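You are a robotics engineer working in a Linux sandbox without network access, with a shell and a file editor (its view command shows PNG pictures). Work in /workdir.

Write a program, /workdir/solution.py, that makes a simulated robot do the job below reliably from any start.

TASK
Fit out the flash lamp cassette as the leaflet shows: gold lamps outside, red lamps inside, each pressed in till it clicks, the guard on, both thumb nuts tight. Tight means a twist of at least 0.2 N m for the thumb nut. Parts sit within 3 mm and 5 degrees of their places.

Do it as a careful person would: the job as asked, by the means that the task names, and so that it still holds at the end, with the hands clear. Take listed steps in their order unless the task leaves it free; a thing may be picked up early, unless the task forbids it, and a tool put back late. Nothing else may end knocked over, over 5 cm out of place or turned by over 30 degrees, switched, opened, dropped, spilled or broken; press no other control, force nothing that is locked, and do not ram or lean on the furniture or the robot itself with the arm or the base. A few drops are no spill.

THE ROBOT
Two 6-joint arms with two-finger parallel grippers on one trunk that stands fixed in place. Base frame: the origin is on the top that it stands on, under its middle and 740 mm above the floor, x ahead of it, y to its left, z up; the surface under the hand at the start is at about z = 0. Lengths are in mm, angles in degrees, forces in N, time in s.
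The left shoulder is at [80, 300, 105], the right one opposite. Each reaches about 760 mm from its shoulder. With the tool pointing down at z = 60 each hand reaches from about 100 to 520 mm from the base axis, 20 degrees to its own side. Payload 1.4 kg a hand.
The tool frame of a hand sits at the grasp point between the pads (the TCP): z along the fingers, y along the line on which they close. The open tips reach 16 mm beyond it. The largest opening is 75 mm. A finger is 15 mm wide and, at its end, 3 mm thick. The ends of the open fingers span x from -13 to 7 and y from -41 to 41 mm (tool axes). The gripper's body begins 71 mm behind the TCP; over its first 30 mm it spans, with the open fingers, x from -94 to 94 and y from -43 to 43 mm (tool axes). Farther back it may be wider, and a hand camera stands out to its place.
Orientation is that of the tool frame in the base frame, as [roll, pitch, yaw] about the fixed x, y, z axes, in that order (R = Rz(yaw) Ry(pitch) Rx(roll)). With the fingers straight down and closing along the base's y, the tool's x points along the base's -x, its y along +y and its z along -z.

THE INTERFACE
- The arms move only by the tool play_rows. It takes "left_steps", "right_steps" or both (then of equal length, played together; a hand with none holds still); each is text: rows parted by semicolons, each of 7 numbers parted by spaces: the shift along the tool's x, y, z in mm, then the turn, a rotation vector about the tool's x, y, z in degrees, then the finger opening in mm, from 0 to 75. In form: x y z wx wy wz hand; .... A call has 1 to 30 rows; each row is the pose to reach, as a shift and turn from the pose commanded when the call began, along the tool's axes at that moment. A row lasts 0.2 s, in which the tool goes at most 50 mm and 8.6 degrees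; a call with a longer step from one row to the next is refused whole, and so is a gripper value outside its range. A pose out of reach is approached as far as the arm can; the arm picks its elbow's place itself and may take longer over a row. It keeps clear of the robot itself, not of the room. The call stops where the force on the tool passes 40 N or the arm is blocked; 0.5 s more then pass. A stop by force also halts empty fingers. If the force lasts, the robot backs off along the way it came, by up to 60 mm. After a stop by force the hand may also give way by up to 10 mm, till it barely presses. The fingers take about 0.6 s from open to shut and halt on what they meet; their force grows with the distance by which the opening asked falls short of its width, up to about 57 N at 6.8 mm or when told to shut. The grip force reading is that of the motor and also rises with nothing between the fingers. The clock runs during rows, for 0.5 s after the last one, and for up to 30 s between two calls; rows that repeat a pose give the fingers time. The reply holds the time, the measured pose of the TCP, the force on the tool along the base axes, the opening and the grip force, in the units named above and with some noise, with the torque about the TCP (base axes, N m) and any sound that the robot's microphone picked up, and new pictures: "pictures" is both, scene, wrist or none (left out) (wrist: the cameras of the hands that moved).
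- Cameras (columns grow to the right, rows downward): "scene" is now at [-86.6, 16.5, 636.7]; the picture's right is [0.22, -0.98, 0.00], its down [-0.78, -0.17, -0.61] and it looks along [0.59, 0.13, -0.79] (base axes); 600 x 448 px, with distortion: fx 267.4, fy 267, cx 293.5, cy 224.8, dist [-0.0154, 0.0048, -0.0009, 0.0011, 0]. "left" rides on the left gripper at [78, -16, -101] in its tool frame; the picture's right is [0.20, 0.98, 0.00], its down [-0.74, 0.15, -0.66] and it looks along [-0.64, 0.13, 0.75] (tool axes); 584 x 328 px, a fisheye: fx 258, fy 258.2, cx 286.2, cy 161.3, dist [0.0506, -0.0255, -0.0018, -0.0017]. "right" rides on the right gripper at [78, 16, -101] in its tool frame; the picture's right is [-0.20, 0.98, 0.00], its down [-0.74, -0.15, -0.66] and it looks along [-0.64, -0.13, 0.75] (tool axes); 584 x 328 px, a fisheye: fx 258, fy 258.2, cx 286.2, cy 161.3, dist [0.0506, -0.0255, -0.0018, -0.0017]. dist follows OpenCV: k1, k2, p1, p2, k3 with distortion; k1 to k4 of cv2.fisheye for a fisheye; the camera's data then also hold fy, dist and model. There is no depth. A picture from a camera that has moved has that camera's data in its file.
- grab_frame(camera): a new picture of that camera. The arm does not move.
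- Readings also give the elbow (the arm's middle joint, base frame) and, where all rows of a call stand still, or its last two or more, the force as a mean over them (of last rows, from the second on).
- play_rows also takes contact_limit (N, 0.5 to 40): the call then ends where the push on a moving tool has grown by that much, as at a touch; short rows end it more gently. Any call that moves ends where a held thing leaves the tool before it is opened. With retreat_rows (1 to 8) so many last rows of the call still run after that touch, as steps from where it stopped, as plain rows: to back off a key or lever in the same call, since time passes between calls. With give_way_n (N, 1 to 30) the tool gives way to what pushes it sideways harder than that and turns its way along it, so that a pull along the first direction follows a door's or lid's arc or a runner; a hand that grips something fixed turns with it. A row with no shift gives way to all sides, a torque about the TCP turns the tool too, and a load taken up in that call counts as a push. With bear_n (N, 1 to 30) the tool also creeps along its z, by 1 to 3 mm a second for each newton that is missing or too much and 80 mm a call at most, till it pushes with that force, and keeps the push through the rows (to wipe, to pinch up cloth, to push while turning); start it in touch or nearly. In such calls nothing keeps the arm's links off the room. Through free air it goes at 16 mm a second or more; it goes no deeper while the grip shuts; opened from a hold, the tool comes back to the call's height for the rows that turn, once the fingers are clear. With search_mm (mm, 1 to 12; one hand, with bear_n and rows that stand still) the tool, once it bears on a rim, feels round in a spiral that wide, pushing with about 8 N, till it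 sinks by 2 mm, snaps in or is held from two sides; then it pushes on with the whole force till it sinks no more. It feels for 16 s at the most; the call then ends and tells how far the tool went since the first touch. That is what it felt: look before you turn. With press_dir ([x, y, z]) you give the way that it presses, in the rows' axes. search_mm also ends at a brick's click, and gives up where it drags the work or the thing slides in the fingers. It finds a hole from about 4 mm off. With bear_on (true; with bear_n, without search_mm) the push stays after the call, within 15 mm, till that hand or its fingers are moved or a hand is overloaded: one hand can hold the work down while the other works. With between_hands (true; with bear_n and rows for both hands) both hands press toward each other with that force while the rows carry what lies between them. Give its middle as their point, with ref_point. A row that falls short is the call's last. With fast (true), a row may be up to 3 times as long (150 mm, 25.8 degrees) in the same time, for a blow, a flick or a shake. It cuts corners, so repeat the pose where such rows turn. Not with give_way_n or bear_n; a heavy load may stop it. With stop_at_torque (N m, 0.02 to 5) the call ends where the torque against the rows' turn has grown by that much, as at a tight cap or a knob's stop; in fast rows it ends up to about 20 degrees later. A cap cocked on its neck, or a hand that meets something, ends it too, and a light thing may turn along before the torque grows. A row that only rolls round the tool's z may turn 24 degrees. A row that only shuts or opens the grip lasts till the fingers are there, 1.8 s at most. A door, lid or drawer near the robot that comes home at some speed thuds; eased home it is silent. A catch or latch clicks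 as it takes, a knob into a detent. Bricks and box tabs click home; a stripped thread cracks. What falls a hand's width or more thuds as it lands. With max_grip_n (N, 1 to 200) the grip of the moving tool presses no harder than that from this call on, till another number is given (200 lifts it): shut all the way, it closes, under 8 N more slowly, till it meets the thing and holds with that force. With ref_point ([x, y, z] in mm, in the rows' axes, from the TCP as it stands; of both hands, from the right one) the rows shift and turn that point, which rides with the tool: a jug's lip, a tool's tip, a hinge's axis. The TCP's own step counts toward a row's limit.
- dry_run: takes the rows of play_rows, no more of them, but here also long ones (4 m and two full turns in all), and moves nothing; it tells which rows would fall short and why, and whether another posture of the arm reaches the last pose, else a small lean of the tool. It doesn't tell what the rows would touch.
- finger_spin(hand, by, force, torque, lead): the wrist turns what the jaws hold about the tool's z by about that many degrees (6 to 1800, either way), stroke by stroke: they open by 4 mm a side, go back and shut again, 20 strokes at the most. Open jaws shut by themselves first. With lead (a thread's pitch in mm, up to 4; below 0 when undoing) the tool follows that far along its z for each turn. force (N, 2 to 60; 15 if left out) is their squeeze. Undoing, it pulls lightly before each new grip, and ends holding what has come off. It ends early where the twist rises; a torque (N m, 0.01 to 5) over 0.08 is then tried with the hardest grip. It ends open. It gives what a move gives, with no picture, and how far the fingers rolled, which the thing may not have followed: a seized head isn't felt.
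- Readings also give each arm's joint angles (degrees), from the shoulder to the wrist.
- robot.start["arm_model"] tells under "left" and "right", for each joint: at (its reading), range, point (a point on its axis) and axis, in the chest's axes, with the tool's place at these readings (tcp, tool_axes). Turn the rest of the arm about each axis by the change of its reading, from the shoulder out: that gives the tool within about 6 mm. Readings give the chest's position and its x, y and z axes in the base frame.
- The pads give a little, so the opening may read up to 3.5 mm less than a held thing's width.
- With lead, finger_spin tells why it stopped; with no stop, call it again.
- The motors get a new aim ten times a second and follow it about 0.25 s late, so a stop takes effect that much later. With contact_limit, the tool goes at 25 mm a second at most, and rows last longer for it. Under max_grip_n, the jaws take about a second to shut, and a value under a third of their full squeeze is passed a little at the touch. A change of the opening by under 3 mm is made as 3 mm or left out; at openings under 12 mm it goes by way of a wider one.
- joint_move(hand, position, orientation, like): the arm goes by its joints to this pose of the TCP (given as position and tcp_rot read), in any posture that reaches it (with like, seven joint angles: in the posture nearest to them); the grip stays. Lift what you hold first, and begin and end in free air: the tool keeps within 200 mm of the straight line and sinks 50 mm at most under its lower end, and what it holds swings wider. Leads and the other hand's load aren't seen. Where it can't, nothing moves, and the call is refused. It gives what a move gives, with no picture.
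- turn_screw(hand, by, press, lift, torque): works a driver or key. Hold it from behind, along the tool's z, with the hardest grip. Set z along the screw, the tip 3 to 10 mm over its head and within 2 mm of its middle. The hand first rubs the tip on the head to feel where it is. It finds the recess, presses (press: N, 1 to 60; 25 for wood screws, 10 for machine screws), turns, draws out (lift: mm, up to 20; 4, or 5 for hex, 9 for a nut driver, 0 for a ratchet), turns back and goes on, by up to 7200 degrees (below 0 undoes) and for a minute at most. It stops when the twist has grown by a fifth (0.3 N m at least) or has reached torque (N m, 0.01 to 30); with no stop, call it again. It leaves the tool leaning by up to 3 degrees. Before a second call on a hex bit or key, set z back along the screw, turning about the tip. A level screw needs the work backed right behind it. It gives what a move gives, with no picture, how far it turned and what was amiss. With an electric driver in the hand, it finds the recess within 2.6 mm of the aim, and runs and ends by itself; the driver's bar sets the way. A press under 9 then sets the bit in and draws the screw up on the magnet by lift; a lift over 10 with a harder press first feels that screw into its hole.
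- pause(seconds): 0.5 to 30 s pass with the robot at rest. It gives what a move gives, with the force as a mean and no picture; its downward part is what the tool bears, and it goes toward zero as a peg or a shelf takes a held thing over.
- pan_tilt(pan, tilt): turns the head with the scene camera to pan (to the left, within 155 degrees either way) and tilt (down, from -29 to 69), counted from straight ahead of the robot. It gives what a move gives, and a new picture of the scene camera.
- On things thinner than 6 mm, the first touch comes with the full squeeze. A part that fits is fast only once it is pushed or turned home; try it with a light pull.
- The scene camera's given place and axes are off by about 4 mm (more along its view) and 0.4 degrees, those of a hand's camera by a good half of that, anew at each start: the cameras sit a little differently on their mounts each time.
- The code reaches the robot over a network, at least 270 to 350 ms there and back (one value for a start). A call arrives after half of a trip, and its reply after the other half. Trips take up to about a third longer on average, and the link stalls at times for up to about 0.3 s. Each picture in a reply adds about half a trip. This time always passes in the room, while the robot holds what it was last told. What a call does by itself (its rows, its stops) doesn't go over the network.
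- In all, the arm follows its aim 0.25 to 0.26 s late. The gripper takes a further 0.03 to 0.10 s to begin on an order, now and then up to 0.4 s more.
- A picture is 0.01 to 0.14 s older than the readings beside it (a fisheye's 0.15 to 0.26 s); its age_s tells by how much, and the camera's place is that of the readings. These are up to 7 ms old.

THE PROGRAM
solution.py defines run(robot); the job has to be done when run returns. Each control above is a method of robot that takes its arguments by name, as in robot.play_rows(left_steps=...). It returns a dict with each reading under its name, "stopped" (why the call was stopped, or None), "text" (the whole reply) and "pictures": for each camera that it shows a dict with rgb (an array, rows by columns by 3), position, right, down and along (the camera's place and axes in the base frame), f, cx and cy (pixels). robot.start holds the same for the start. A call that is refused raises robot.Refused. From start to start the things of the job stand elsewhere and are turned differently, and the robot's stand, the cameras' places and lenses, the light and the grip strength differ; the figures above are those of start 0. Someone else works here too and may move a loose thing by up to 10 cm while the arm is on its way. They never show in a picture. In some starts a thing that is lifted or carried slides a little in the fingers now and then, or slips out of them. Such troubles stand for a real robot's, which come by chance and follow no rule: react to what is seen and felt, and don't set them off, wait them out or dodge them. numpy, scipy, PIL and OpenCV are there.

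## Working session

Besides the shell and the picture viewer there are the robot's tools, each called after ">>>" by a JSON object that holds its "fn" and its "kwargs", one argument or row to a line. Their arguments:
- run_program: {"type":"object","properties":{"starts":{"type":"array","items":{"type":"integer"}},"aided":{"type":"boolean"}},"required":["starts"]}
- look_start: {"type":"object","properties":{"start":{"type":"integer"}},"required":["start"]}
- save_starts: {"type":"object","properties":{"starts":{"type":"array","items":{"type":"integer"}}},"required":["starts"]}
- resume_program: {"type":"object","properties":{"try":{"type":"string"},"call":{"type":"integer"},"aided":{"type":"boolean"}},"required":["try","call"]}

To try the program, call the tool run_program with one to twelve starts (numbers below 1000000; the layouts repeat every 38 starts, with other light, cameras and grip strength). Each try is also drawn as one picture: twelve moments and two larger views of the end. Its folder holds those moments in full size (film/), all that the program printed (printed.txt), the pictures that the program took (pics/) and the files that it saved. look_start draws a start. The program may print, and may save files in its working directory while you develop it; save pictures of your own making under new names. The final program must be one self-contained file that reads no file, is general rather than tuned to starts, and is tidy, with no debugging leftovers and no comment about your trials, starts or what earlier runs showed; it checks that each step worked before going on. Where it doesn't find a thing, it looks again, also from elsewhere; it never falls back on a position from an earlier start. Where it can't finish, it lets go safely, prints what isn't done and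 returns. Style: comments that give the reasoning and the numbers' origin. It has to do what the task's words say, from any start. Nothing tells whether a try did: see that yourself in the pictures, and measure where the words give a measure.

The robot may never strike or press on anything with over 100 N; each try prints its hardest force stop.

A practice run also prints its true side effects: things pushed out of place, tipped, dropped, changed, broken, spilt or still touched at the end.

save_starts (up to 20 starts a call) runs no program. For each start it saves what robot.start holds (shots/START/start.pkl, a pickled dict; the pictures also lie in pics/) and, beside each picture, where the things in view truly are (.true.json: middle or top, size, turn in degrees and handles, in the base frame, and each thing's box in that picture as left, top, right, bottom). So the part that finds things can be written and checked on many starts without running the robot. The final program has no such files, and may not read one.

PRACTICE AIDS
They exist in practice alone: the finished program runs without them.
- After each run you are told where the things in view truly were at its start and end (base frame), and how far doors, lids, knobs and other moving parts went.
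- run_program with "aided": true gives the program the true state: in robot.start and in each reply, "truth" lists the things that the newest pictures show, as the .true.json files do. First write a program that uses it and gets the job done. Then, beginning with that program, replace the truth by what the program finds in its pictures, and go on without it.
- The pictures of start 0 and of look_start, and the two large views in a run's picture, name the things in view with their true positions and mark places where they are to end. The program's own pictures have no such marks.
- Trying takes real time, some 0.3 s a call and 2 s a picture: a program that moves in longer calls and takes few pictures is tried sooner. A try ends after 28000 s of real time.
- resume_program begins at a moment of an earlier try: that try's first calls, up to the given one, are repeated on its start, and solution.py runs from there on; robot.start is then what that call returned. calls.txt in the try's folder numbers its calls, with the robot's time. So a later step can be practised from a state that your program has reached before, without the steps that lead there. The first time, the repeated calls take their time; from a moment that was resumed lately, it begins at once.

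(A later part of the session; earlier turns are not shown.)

View /workdir/v/a.png

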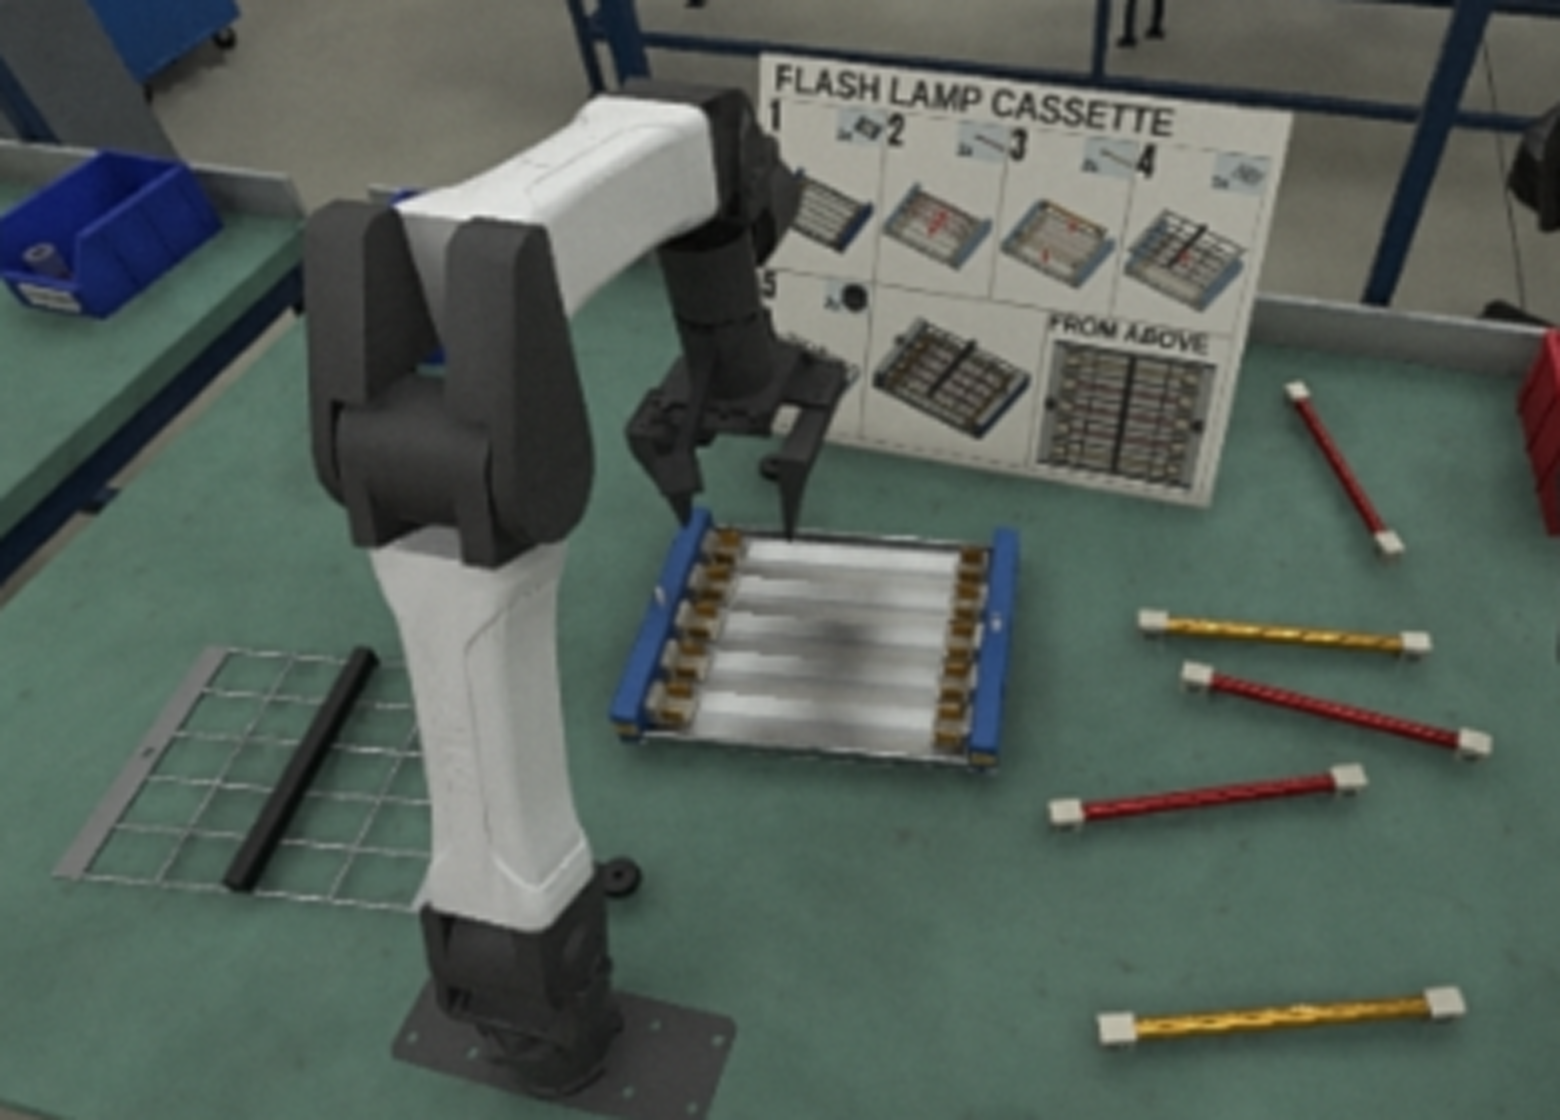

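View /workdir/v/scenes0.png

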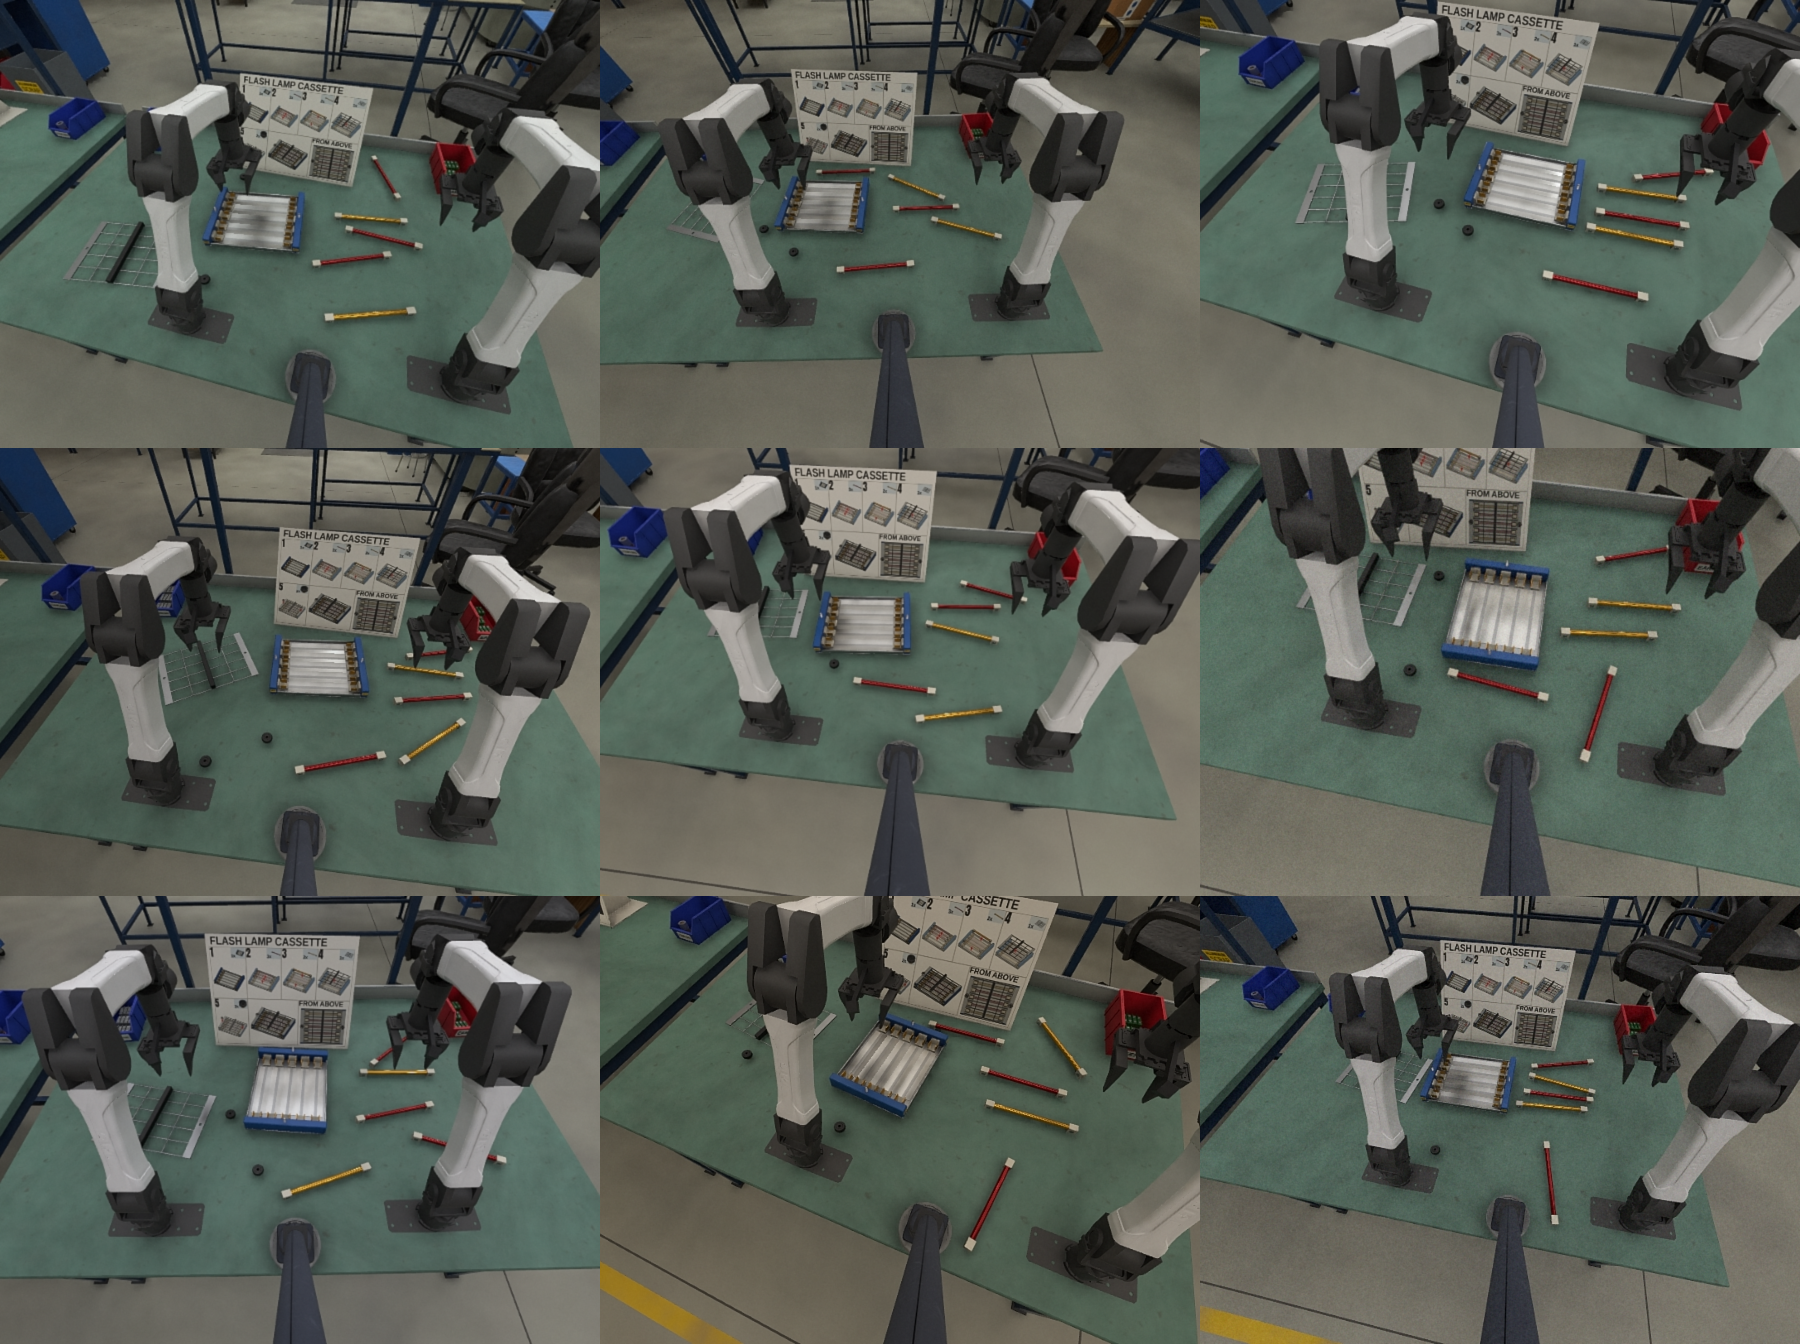

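View /workdir/v/scenes18.png

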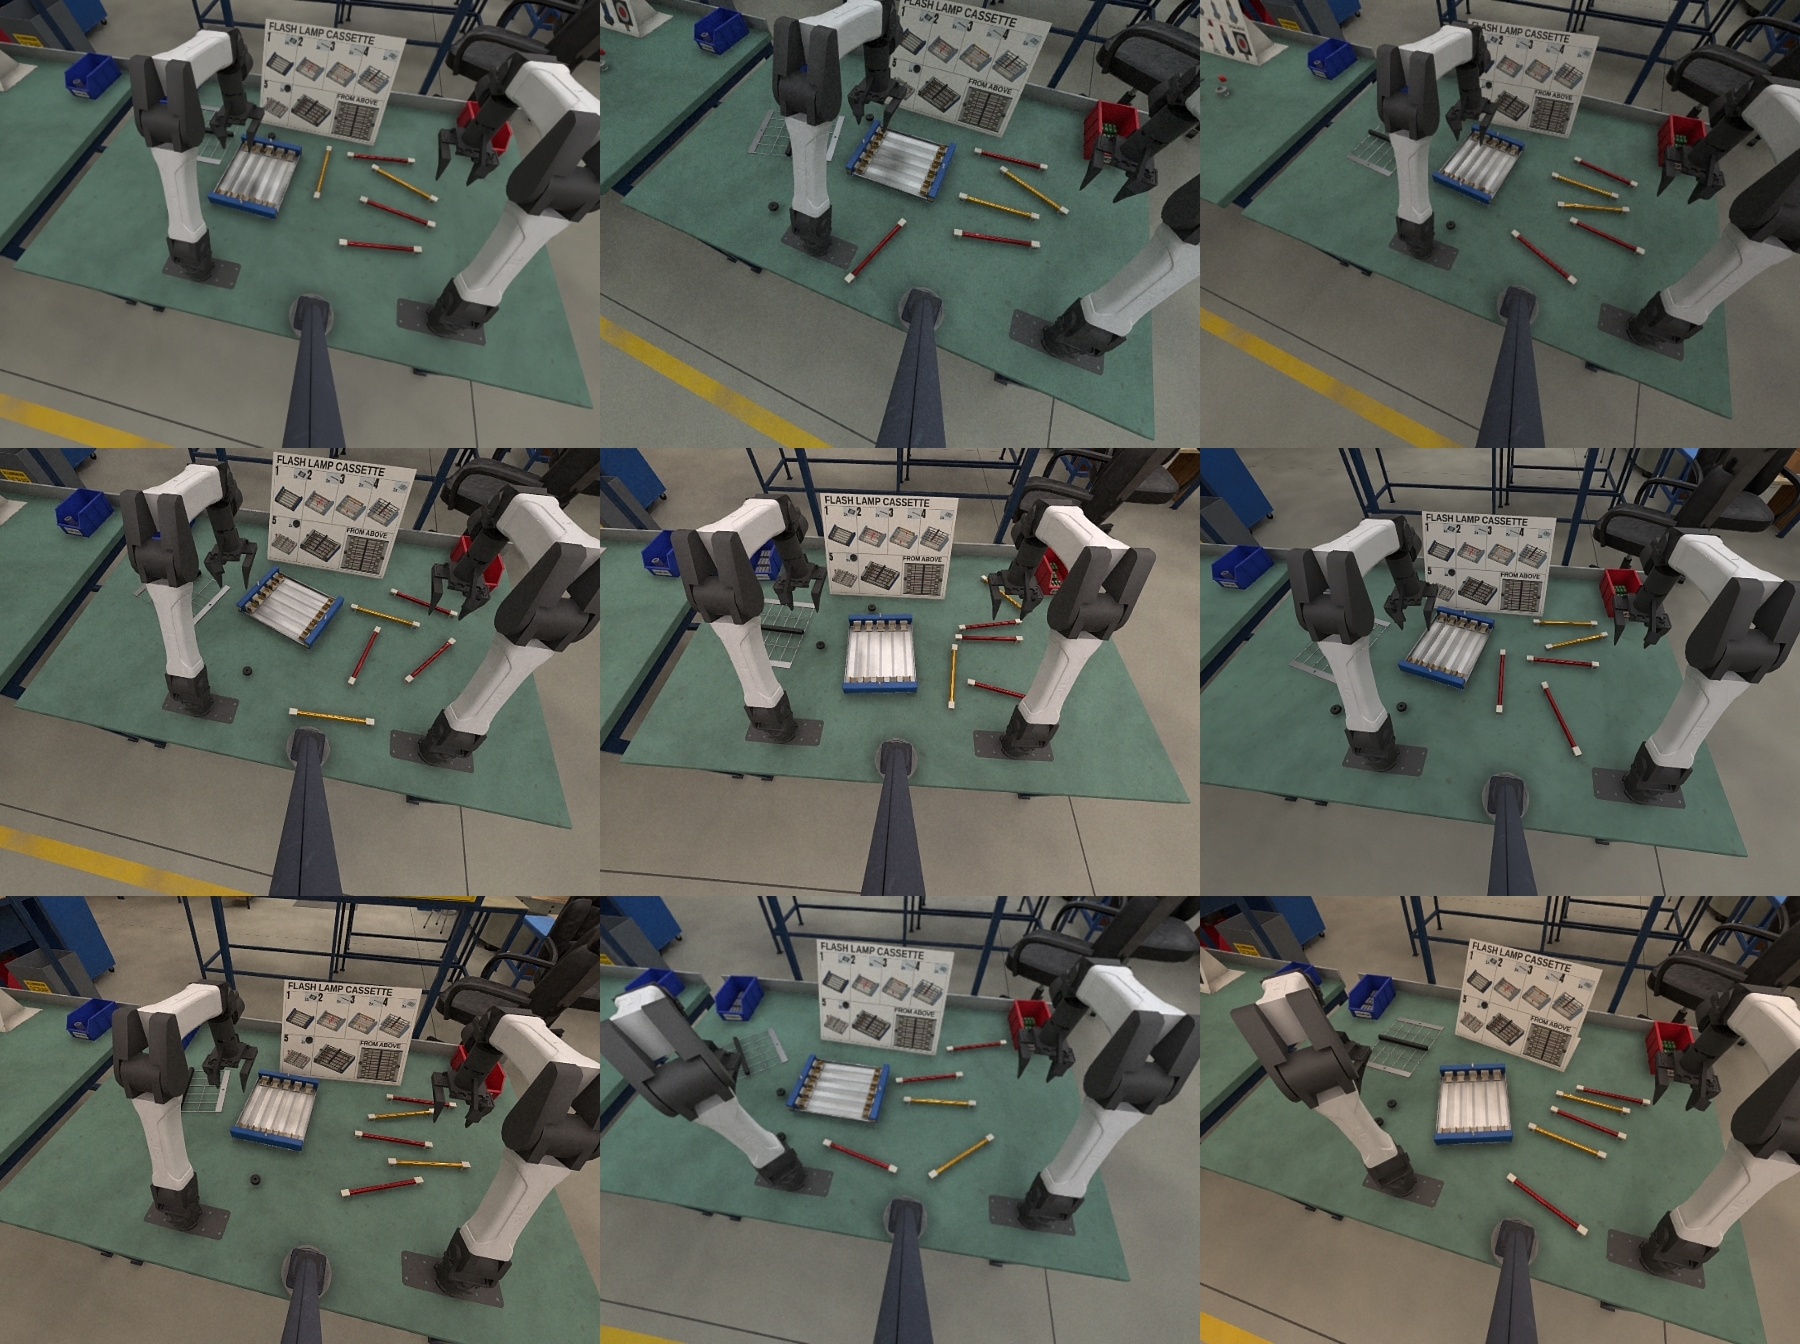

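```bash
cd /workdir; python3 -c "
import cv2,numpy as np
ims=[cv2.imread(f'shots/{s}/pics/000_left.png') for s in (0,1,7,9,18,20,3,13,32)]
cv2.imwrite(f'v/a.png',np.vstack([np.hstack(ims[i:i+3]) for i in (0,3,6)]))
"
```

```text
(no output)
```

View /workdir/v/a.png

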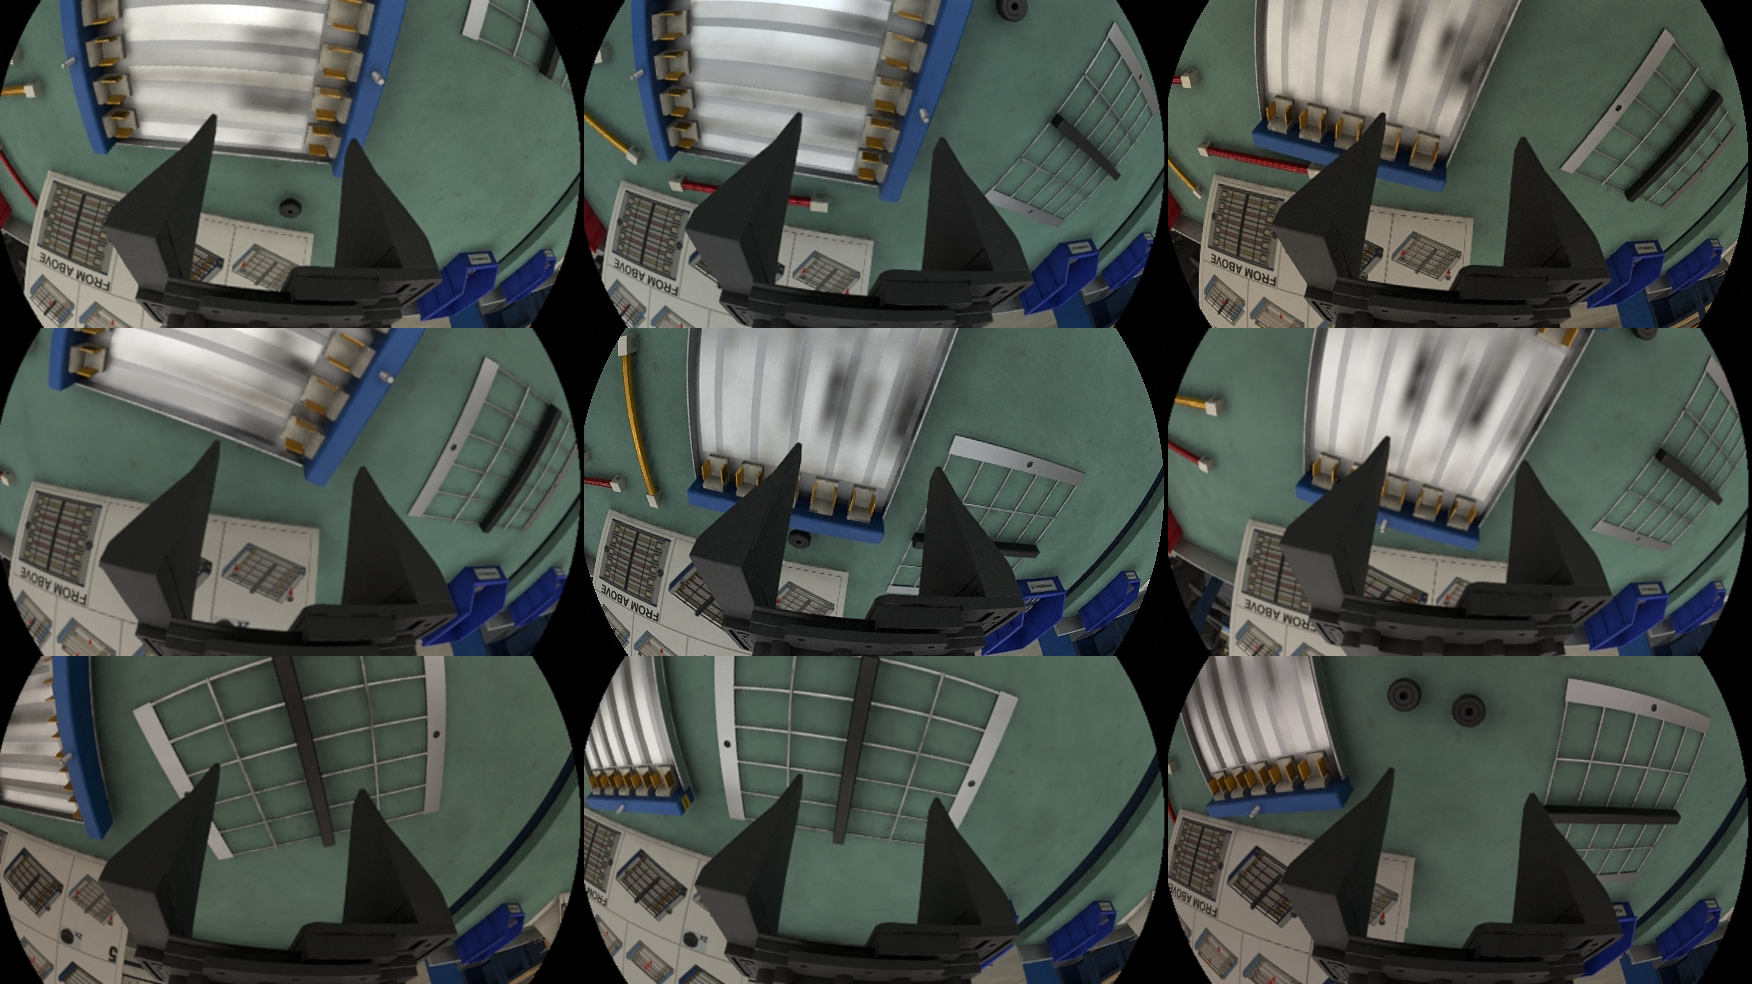

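```bash
cd /workdir; mkdir -p dev; cat > dev/kin.py <<'E'
import numpy as np
from scipy.spatial.transform import Rotation as Rot

def rotv(v):
    return Rot.from_rotvec(np.radians(v)).as_matrix()
def vrot(R):
    return np.degrees(Rot.from_matrix(R).as_rotvec())
def pose(R, p):
    T=np.eye(4); T[:3,:3]=R; T[:3,3]=p; return T
def inv(T):
    return pose(T[:3,:3].T, -T[:3,:3].T@T[:3,3])
J=[0,1,3,4,5,6]
class Model:
    def __init__(s, start, side):
        m=start['arm_model'][side]
        c=np.array(start['chest position'],float)
        s.at=np.array(m['at'])[J]; s.range=np.array(m['range'])[J]
        s.point=np.array(m['point'])[J]+c
        s.axis=np.array(m['axis'])[J]; s.axis/=np.linalg.norm(s.axis,axis=1)[:,None]
        R=Rot.from_matrix(np.array(m['tool_axes']).T).as_matrix()
        s.T0=pose(R,np.array(m['tcp'])+c)
    def fk(s,q,full=False):
        T=np.eye(4); P=[];A=[]
        for i in range(6):
            P.append(T[:3,:3]@s.point[i]+T[:3,3]); A.append(T[:3,:3]@s.axis[i])
            R=rotv(s.axis[i]*(q[i]-s.at[i]))
            T=T@pose(R,s.point[i]-R@s.point[i])
        T=T@s.T0
        return (T,np.array(P),np.array(A)) if full else T
    def ik(s,T,q0=None,n=40):
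        q=np.array(s.at if q0 is None else q0,float)
        for _ in range(n):
            F,P,A=s.fk(q,True)
            e=np.r_[T[:3,3]-F[:3,3], 200*np.radians(vrot(T[:3,:3]@F[:3,:3].T))]
            if np.abs(e).max()<0.02: break
            Jm=np.vstack([np.cross(A,F[:3,3]-P).T,200*A.T])
            dq=np.degrees(np.linalg.solve(Jm.T@Jm+25*np.eye(6),Jm.T@e))
            dq*=min(1,25/np.abs(dq).max())
            q=np.clip(q+dq,s.range[:,0],s.range[:,1])
        return q,np.linalg.norm(e)
def down(yaw,tilt=0,az=0):
    """fingers down; camera looks along yaw; tips tilted by tilt toward azimuth az"""
    R=rotv([0,0,yaw])@np.diag([-1.,1,-1])
    a=np.radians(az)
    return rotv(tilt*np.array([np.sin(a),-np.cos(a),0]))@R
E
cat > dev/t1.py <<'E'
import pickle,sys
sys.path.insert(0,'dev')
from kin import *
np.set_printoptions(precision=1,suppress=True,linewidth=200)
d=pickle.load(open('shots/0/start.pkl','rb'))
m=Model(d,'left')
T,P,A=m.fk([0,0,90,0,90,0],True); print(T,P,A)
for yaw in (0,90,-90):
  print('yaw',yaw)
  for z in (15,60,100,140,180,220):
    row=[]
    for r in range(100,720,40):
        best=None
        for tilt in range(0,80,3):
            q,e=m.ik(pose(down(yaw,tilt,0),[60+r,300,z]))
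            if e<0.5 and (q>m.range[:,0]+2).all() and (q<m.range[:,1]-2).all() and q[2]>0: best=tilt;break
        row.append(f'{r}:{best}')
    print(z,' '.join(row))
print(m.ik(pose(down(0),[500,300,60])),m.ik(pose(down(0),[200,300,60])))
E
time python3 dev/t1.py
```

```text
[[ -0.    0.    1.  565.3]
 [ -0.    1.   -0.  299.9]
 [ -1.   -0.   -0.  385. ]
 [  0.    0.    0.    1. ]] [[ 60.  299.9  64.1]
 [ 80.  299.8 105. ]
 [ 80.  299.9 369.1]
 [325.  299.9 429. ]
 [399.1 299.9 468.5]
 [434.3 299.9 429. ]] [[ 0.  0. -1.]
 [-0.  1.  0.]
 [-0.  1.  0.]
 [-0.  1.  0.]
 [ 0. -0.  1.]
 [-1. -0.  0.]]
yaw 0
15 100:0 140:0 180:0 220:0 260:0 300:0 340:0 380:0 420:0 460:0 500:9 540:18 580:27 620:36 660:45 700:57
60 100:0 140:0 180:0 220:0 260:0 300:0 340:0 380:0 420:0 460:6 500:12 540:21 580:30 620:39 660:48 700:60
100 100:0 140:0 180:0 220:0 260:0 300:0 340:0 380:0 420:3 460:9 500:18 540:27 580:33 620:42 660:51 700:63
140 100:0 140:0 180:0 220:0 260:0 300:0 340:0 380:6 420:9 460:15 500:21 540:30 580:39 620:48 660:54 700:66
180 100:21 140:9 180:6 220:3 260:3 300:6 340:9 380:12 420:15 460:21 500:27 540:36 580:42 620:51 660:60 700:69
220 100:33 140:24 180:18 220:15 260:15 300:15 340:15 380:18 420:24 460:27 500:33 540:42 580:48 620:57 660:66 700:75
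yaw 90
15 100:0 140:0 180:0 220:0 260:0 300:0 340:0 380:0 420:0 460:0 500:0 540:9 580:18 620:27 660:36 700:48
60 100:0 140:0 180:0 220:0 260:0 300:0 340:0 380:0 420:0 460:0 500:3 540:12 580:21 620:30 660:39 700:48
100 100:0 140:0 180:0 220:0 260:0 300:0 340:0 380:0 420:0 460:3 500:9 540:15 580:24 620:33 660:42 700:51
140 100:15 140:0 180:0 220:0 260:0 300:0 340:0 380:0 420:3 460:9 500:15 540:21 580:27 620:36 660:45 700:57
180 100:None 140:15 180:9 220:6 260:3 300:3 340:6 380:6 420:9 460:15 500:18 540:27 580:33 620:42 660:51 700:60
220 100:None 140:30 180:21 220:15 260:12 300:12 340:12 380:15 420:18 460:21 500:24 540:30 580:39 620:48 660:54 700:66
yaw -90
15 100:0 140:0 180:0 220:0 260:0 300:0 340:0 380:0 420:0 460:0 500:0 540:9 580:18 620:27 660:36 700:48
60 100:0 140:0 180:0 220:0 260:0 300:0 340:0 380:0 420:0 460:0 500:3 540:12 580:21 620:30 660:39 700:48
100 100:0 140:0 180:0 220:0 260:0 300:0 340:0 380:0 420:0 460:3 500:9 540:15 580:24 620:33 660:42 700:51
140 100:15 140:0 180:0 220:0 260:0 300:0 340:0 380:0 420:3 460:9 500:15 540:21 580:27 620:36 660:45 700:57
180 100:None 140:15 180:9 220:6 260:3 300:3 340:6 380:6 420:9 460:15 500:18 540:27 580:33 620:42 660:51 700:60
220 100:None 140:30 180:21 220:15 260:12 300:12 340:12 380:15 420:18 460:21 500:24 540:30 580:39 620:48 660:54 700:66
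(array([-0. , 54.6, 39.4, 86. , 90. , -0. ]), np.float64(0.00350455171967522)) (array([ -0. , -18.1, 134.6,  63.5,  90. ,  -0. ]), np.float64(5.941007111969995e-05))
real	0m12.135s
user	0m12.142s
sys	0m0.071s
```

```bash
cd /workdir; cat > dev/arm0.py <<'E'
import pickle, cv2
np.set_printoptions(precision=1,suppress=True,linewidth=200)
LOG=[]
class Arm:
    def __init__(s,robot,side):
        s.r=robot; s.side=side; s.m=Model(robot.start,side)
        s.take(robot.start)
        s.cmd=s.T.copy()
    def take(s,r):
        s.last=r
        s.T=pose(Rot.from_euler('xyz',r[s.side+'_tcp_rot'],degrees=True).as_matrix(),r[s.side+'_position'])
        s.q=np.array(r[s.side+'_joint angles'])[J]
        s.F=np.array(r[s.side+'_force']); s.width=r[s.side+'_gripper_width']
    def rows(s,Ts,g):
        out=[]
        for T in Ts:
            D=inv(s.cmd)@T
            out.append(' '.join('%.2f'%v for v in [*D[:3,3],*vrot(D[:3,:3]),g]))
        return '; '.join(out)
    def go(s,T,g=75,step=40,hold=0,show=False,**kw):
        D=T[:3,3]-s.cmd[:3,3]; w=vrot(s.cmd[:3,:3].T@T[:3,:3])
        n=int(max(1,np.ceil(np.linalg.norm(D)/step),np.ceil(np.linalg.norm(w)/8)))
        Ts=[pose(s.cmd[:3,:3]@rotv(w*k/n),s.cmd[:3,3]+D*k/n) for k in range(1,n+1)]+[T]*hold
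        while Ts:
            part,Ts=Ts[:30],Ts[30:]
            r=s.r.play_rows(**{s.side+'_steps':s.rows(part,g)},**kw)
            s.cmd=part[-1]; s.take(r)
            if r['stopped']: print('STOP',r['stopped']); s.cmd=s.T.copy(); break
        if show: print(r['text'])
        print(s.side,'t',r['time'],'cmd',T[:3,3],'err',s.T[:3,3]-T[:3,3],vrot(s.T[:3,:3]@T[:3,:3].T),'F',s.F,'q',s.q,'w',s.width)
        return r
    def snap(s,name,cam=None):
        cam=cam or s.side
        r=s.r.grab_frame(camera=cam)
        LOG.append((name,r['pictures'][cam],{k:v for k,v in s.last.items() if k!='pictures'}))
        return r
def save():
    pickle.dump(LOG,open('log.pkl','wb'))
E
cat > dev/e1.py <<'E'
def run(robot):
    L=Arm(robot,'left'); R=Arm(robot,'right')
    print(robot.start.get('truth'))
    L.go(pose(down(0),[400,232,130]),show=True)
    r=L.snap('a'); print(r['text'], r.keys())
    c=np.array([381,232,0.]); u=np.array([np.cos(np.radians(97)),np.sin(np.radians(97)),0]); v=np.array([u[1],-u[0],0])
    Z=np.array([0,0,1.])
    for yaw,p in [(7,c-40*v+130*Z),(7,c-60*v+100*u+80*Z),(7,c+100*u+80*Z),(7,c-100*u+80*Z),(50,c+60*u+90*Z),(97,c+120*Z),(97,c+90*u+75*Z),(97,c+150*u+75*Z),(97,c+90*u+60*Z-32*v),(7,c+120*Z),(-40,c-60*u+90*Z),(-83,c+120*Z),(-83,c-90*u+75*Z),(-83,c+40*u+75*Z)]:
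        L.go(pose(down(yaw),p)); L.snap('c')
    L.go(pose(down(-83),c+100*Z),g=10,hold=3); L.snap('closed')
    L.go(pose(down(0),c+120*Z))
    # leaflet
    for y in (290,170,60):
        L.go(pose(down(0,25,0),[520,y,170])); L.snap('leaf')
    # nut
    L.go(pose(down(0,5,0),[500,338,120]))
    L.go(pose(down(0,10,0),[545,338,50])); L.snap('nut')
    L.go(pose(down(0,5,0),[400,338,120]))
    # guard
    L.go(pose(down(60),[250,500,120])); L.snap('g')
    L.go(pose(down(97),[195,520,120])); L.snap('g')
    L.go(pose(down(97),[195,660,60])); L.snap('g')
    L.go(pose(down(7),[195,559,80])); L.snap('g')
    L.go(pose(down(7),[110,559,50])); L.snap('g')
    R.go(pose(down(20),[306,-58,120])); R.snap('l')
    R.go(pose(down(110),[306,-58,120])); R.snap('l')
    R.go(pose(down(110),[306,-58,60])); R.snap('l')
    R.go(pose(down(20),[340,-152,45])); R.snap('l')
    R.snap('s','scene')
    print(robot.dry_run(left_steps='0 0 -300 0 0 0 75')['text'])
    save()
E
cat dev/kin.py dev/arm0.py dev/e1.py > solution.py
```

```text
(no output)
```

>>> {"fn": "run_program", "kwargs": {
  "starts": [0],
  "aided": true
}}

```text
start 0: the program ran to its end; ended at 77 s after 63 calls; force stops 0; side effects: none; picture: runs/003_start0/film.png
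truly, at the start (base frame, mm): lamp cassette middle [381.0, 232.0, 27.0], turned -83.0 degrees; lamp guard middle [195.0, 559.0, 10.0], turned 97.0 degrees; quartz lamp middle [164.0, -115.0, 9.0], turned -73.0 degrees; quartz lamp middle [306.0, -58.0, 9.0], turned -70.0 degrees; quartz lamp middle [397.0, -138.0, 9.0], turned -95.0 degrees; quartz lamp middle [661.0, -139.0, 9.0], turned -156.0 degrees; quartz lamp middle [460.0, -100.0, 9.0], turned -84.0 degrees; thumb nut middle [161.0, 306.0, 9.0], turned 121.0 degrees; thumb nut middle [553.0, 338.0, 9.0], turned -149.0 degrees; terminal block middle [666.0, -358.0, 12.0], turned 98.0 degrees; leaflet middle [697.0, 173.0, 133.0], turned -92.0 degrees; terminal block middle [718.0, -350.0, 12.0], turned 91.0 degrees; parts bin middle [719.0, -360.0, 38.0], turned -86.0 degrees; terminal block middle [770.0, -366.0, 12.0], turned 97.0 degrees
truly, at the end (base frame, mm): lamp cassette middle [381.0, 232.0, 27.0], turned -83.0 degrees; lamp guard middle [195.0, 559.0, 10.0], turned 97.0 degrees; quartz lamp middle [164.0, -115.0, 9.0], turned -73.0 degrees; quartz lamp middle [252.0, -123.0, 9.0], turned -70.0 degrees; quartz lamp middle [397.0, -138.0, 9.0], turned -95.0 degrees; quartz lamp middle [661.0, -139.0, 9.0], turned -156.0 degrees; quartz lamp middle [460.0, -100.0, 9.0], turned -84.0 degrees; thumb nut middle [161.0, 306.0, 9.0], turned 121.0 degrees; thumb nut middle [553.0, 338.0, 9.0], turned -149.0 degrees; terminal block middle [718.0, -350.0, 12.0], turned 91.0 degrees; parts bin middle [719.0, -360.0, 38.0], turned -86.0 degrees
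 F [ 2.5 -1.5  0.7] q [ 12.6  13.9 100.8  65.7  90.1 -70.4] w 75.0
left t 34.6 cmd [381. 232. 100.] err [0.1 2.7 1. ] [-0.1  0.1 -0. ] F [-2.   1.  -0.6] q [ 18.4  16.   91.8  72.3  89.9 -64.5] w 9.8
left t 38.2 cmd [381. 232. 120.] err [ 0.  -0.6 -1.6] [-0.1  0.1 -0.1] F [-0.4  0.5 -0.4] q [10.6 22.2 79.4 78.4 89.9 10.5] w 74.8
left t 39.8 cmd [520. 290. 170.] err [-2.  -2.5  0.8] [0.2 0.3 0.2] F [-12.2   0.9  -6.7] q [ 1.7 31.3 54.6 69.3 90.9  1.7] w 74.8
left t 41.8 cmd [520. 170. 170.] err [ 0.5 -0.7  2.6] [-0.1 -0.1 -0.1] F [2.6 0.  1.3] q [16.9 39.3 41.1 75.4 97.  15.3] w 74.8
left t 43.5 cmd [520.  60. 170.] err [-0.8 48.9 -0.1] [-0.4 -0.4 -0.1] F [-2.4  0.7 -0.3] q [24.  51.9 18.4 86.1 99.7 21.9] w 74.8
left t 46.3 cmd [500. 338. 120.] err [2.  4.2 6.2] [ 0.1 -3.8  0.5] F [-8.5 -1.6 -3.2] q [-5.2 47.1 36.8 87.4 89.3 -4.7] w 74.8
left t 47.8 cmd [545. 338.  50.] err [ 6.4  3.2 10.7] [ 0.1 -3.8 -0.1] F [10.6  1.8  2.6] q [-4.7 52.4 42.5 71.3 89.  -4.6] w 74.8
left t 50.2 cmd [400. 338. 120.] err [ 4.5  0.3 -1.8] [-0.1 -3.6 -0.2] F [ 5.2 -0.1  2. ] q [-6.1 18.1 84.2 69.1 89.  -6.2] w 74.8
left t 52.6 cmd [250. 500. 120.] err [ 0.5  3.  -8.5] [-0.  -3.7 -0.2] F [-2.  -3.8 -2.3] q [-50.1   8.6  98.2  70.9  87.1   9.8] w 74.8
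left t 55.0 cmd [195. 520. 120.] err [  2.9   2.6 -14. ] [-0.3 -3.6 -0.4] F [1.9 2.1 0.1] q [-65.3   4.7 104.3  69.9  86.7  31.3] w 74.8
left t 57.1 cmd [195. 660.  60.] err [  6.5   1.4 -11.1] [ 0.  -3.4 -0.2] F [-2.  -6.6 -1.2] q [-72.6  35.4  75.7  68.   86.7  24.2] w 74.8
left t 60.9 cmd [195. 559.  80.] err [  5.8   2.4 -13.2] [-0.3 -3.8  0.1] F [2.2 4.2 0.1] q [-57.   11.1 105.2  62.   86.7 -49.9] w 74.8
left t 62.9 cmd [110. 559.  50.] err [  8.8   1.9 -19.5] [-0.3 -3.5 -0.1] F [0.4 2.3 0.5] q [-71.    6.  119.8  53.3  86.6 -64. ] w 74.8
right t 65.8 cmd [306. -58. 120.] err [-1.3 -2.2  1.3] [ 0.  -0.1  0. ] F [4.1 2.3 2.1] q [41.7 24.8 75.  80.1 90.  21.7] w 75.0
right t 69.5 cmd [306. -58. 120.] err [ 1.4  0.1 -1. ] [-0.3  0.2 -0.3] F [1.7 0.8 0.9] q [ 50.6  21.4  80.5  78.5  90.  -59. ] w 75.0
right t 71.3 cmd [306. -58.  60.] err [ 1.  -0.1  3.2] [ 0.2 -0.2 -0.2] F [3.2 4.9 2.1] q [ 50.7  21.6  92.9  65.2  90.  -59.1] w 75.0
right t 75.2 cmd [ 340. -152.   45.] err [-2.   0.5 -1.8] [-0.3  0.1  0.2] F [2.6 1.5 0.1] q [27.2 21.5 97.8 60.9 90.1  7. ] w 75.0
left hand would fall short: row 1 (row 1: joint 4 at its end (1 is at the shoulder); short by 149.0 mm and 0.0 degrees; no clear posture reaches the last pose from here)
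```

```bash
cd /workdir; ls runs/003_start0 runs/003_start0/pics | head -30; head -c 5000 runs/003_start0/printed.txt | tail -c 3500; head -5 runs/003_start0/calls.txt | cut -c1-300
```

```text
runs/003_start0:
calls.txt
film
film.png
log.pkl
pics
printed.txt
solution.py

runs/003_start0/pics:
000_left.json
000_left.png
000_right.json
000_right.png
000_scene.json
000_scene.png
002_left.json
002_left.png
004_left.json
004_left.png
006_left.json
006_left.png
009_left.json
009_left.png
011_left.json
011_left.png
014_left.json
014_left.png
016_left.json
016_left.png
 [0.0, 265.0]}, {'name': 'terminal block', 'centre': [718.0, -350.0, 12.0], 'size': [52.0, 36.0, 16.0], 'yaw': 91.0, 'tilt': 0, 'foot_top_z': [4.0, 20.0]}, {'name': 'parts bin', 'centre': [719.0, -360.0, 38.0], 'size': [105.0, 182.0, 76.0], 'yaw': -86.0, 'tilt': 0, 'foot_top_z': [0.0, 76.0]}, {'name': 'terminal block', 'centre': [770.0, -366.0, 12.0], 'size': [52.0, 36.0, 16.0], 'yaw': 97.0, 'tilt': 0, 'foot_top_z': [4.0, 20.0]}]
time: 1.1
left_position: [400.2, 231.1, 130.7]
left_tcp_rot: [-179.7, 0.2, 179.8]
left_force: [-4.5, 0.8, -2.4]
left_torque: [-0.08, 0.01, -0.06]
left_gripper_width: 75.0
left_grasp_force: 0.1
left_joint angles: [10.1, 26.8, 0.0, 70.1, 82.9, 89.8, 9.9]
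left_elbow: [197.1, 275.9, 340.8]
right_position: [397.6, -296.5, 121.2]
right_tcp_rot: [179.7, -1.6, -179.9]
right_force: [0.0, 1.1, 0.9]
right_torque: [0.02, 0.02, 0.0]
right_gripper_width: 75.0
right_grasp_force: 0.0
right_joint angles: [0.4, 26.2, 0.0, 73.4, 82.0, 89.7, 0.3]
right_elbow: [197.0, -299.0, 342.0]
left joints allow a turn about the tool's z of: [130.0, -110.0]
chest position: [-0.0, -0.1, 105.0]
chest axes: [[1.0, 0.0, 0.0], [0.0, 1.0, 0.0], [0.0, 0.0, 1.0]]
head pan, tilt: [12.6, 52.6]
left t 1.1 cmd [400. 232. 130.] err [ 0.2 -0.9  0.7] [-0.3 -0.2 -0.2] F [-4.5  0.8 -2.4] q [10.1 26.8 70.1 82.9 89.8  9.9] w 75.0
taken dict_keys(['stopped', 'text', 'taken', 'truth', 'pictures'])
left t 2.9 cmd [341.3 227.1 130. ] err [ 0.7 -0.6  0.9] [-0.  -0.  -0.1] F [6.1 0.1 3.1] q [11.8 13.3 88.4 78.3 90.  18.8] w 75.0
left t 4.8 cmd [309.3 323.9  80. ] err [ 1.2  0.3 -0.8] [0.3 0.1 0.1] F [ 5.7 -0.2  1.7] q [ -5.6   6.2 108.5  65.4  90.3   1.5] w 75.0
left t 6.5 cmd [368.8 331.3  80. ] err [-1.7 -0.6 -0.5] [ 0.3 -0.2 -0.1] F [-5.7 -1.8 -2.5] q [-5.7 18.2 93.7 67.9 90.3  1.2] w 75.0
left t 8.9 cmd [393.2 132.7  80. ] err [-0.3 -0.   1.9] [-0.3 -0.  -0.1] F [-6.   3.1 -1.7] q [23.2 31.3 74.4 74.2 89.8 30.1] w 75.0
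left t 11.4 cmd [373.7 291.6  90. ] err [ 1.1 -2.  -1.4] [ 0.1  0.3 -0.1] F [-0.1 -0.7 -1. ] q [-3.8 16.4 94.1 69.8 90.2 46. ] w 75.0
left t 13.9 cmd [381. 232. 120.] err [ 1.7  1.1 -1.1] [-0.   0.1  0. ] F [-1.7  0.9 -0.7] q [  4.2  10.1  94.9  75.1  90.  101.2] w 75.0
left t 15.8 cmd [370.  321.3  75. ] err [-0.  -0.7  1. ] [ 0.3 -0.1 -0. ] F [-2.7 -1.7  0.6] q [-11.8   9.5 105.5  64.9  90.3  85.2] w 75.0
left t 17.5 cmd [362.7 380.9  75. ] err [-0.2  0.5 -1.5] [0.5 0.3 0. ] F [-4.4 -1.7 -1.5] q [-22.6  12.  102.9  65.1  90.5  74.4] w 75.0
left t 19.2 cmd [338.3 317.4  60. ] err [ 0.3  1.9 -1.1] [ 0.3  0.3 -0.1] F [3.7 2.  1.7] q [-12.8   4.1 115.5  60.7  90.3  84.1] w 75.0
left t 23.0 cmd [381. 232. 120.] err [ 0.2  1.  -0.1] [ 0.1 -0.3  0.4] F [-3.8  0.8 -0.9] q [ 9.6 21.6 79.9 78.3 90.2 17. ] w 75.0
left t 25.6 cmd [388.3 172.4  90. ] err [-0.5  1.   0.7] [-0.1 -0.1  0.3] F [-6.8  2.5 -2.3] q [ 23.1  27.2  78.6  74.2  89.9 -16.6] w 75.0
left t 28.2 cmd [381. 232. 120.] err [ 0.7 -1.4 -0.4] [ 0.1  0.1 -0.3] F [ 5.9 -1.6  3. ] q [ 19.1  16.3  87.   76.8  90.  -64.2] w 75.0
left t 30.1 cmd [392.  142.7  75. ] err [-0.7 -0.5  2.2] [-0.1  0.2 -0.2] F [-4.5  1.4 -0.8] q [ 30.9  27.4  81.3  71.4  89.8 -52.3] w 75.0
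left t 32.3 cmd [376.1 271.7  75. ] err [ 0.1 -0.  -1.3] [0.2 0.3 0. ] F [ 2.5 -1.5  0.7] q [ 12.6  13.9 100.8  65.7  90.1 -70.4] w 75.0
left t 34.6 cmd [381. 232. 100.] err [0.1 2.7 1. ] [-0.1  0.1 -0. ] F [-2.   1.  -0.6] q [ 18.4  16.   91.8  72.3  89.9 -64.5] w 9.8
left t 38.2 cmd [381. 232. 120.] err [ 0.  -0.6 -1.6] [-0.1  0.1 -0.1] F1 1.1 s play_rows
2 1.4 s grab_frame
3 2.9 s play_rows
4 3.2 s grab_frame
5 4.8 s play_rows
```

```bash
cd /workdir; cat > dev/mont.py <<'E'
import sys,pickle,cv2,numpy as np
def mont(ims,out,cols=3,scale=1,labels=None):
    ims=[cv2.resize(i,None,fx=scale,fy=scale,interpolation=cv2.INTER_CUBIC if scale>1 else cv2.INTER_AREA) if scale!=1 else i.copy() for i in ims]
    h=max(i.shape[0] for i in ims); w=max(i.shape[1] for i in ims)
    ims=[cv2.copyMakeBorder(i,0,h-i.shape[0],0,w-i.shape[1],0) for i in ims]
    if labels:
        for i,l in zip(ims,labels): cv2.putText(i,str(l),(3,h-6),0,0.5,(0,255,255),1)
    cols=min(cols,len(ims))
    while len(ims)%cols: ims.append(np.zeros_like(ims[0]))
    cv2.imwrite(out,np.vstack([np.hstack(ims[i:i+cols]) for i in range(0,len(ims),cols)]))
if __name__=='__main__':
    L=pickle.load(open(sys.argv[1]+'/log.pkl','rb'))
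    idx=eval(sys.argv[2]); cols=int(sys.argv[3]); sc=float(sys.argv[4]) if len(sys.argv)>4 else 1
    mont([L[i][1]['rgb'][:,:,::-1] for i in idx],'v/a.png',cols,sc,[f'{i} {L[i][0]}' for i in idx])
E
python3 dev/mont.py runs/003_start0 "range(1,16)" 3; cp v/a.png v/b.png;  python3 dev/mont.py runs/003_start0 "range(16,29)" 3
```

```text
(no output)
```

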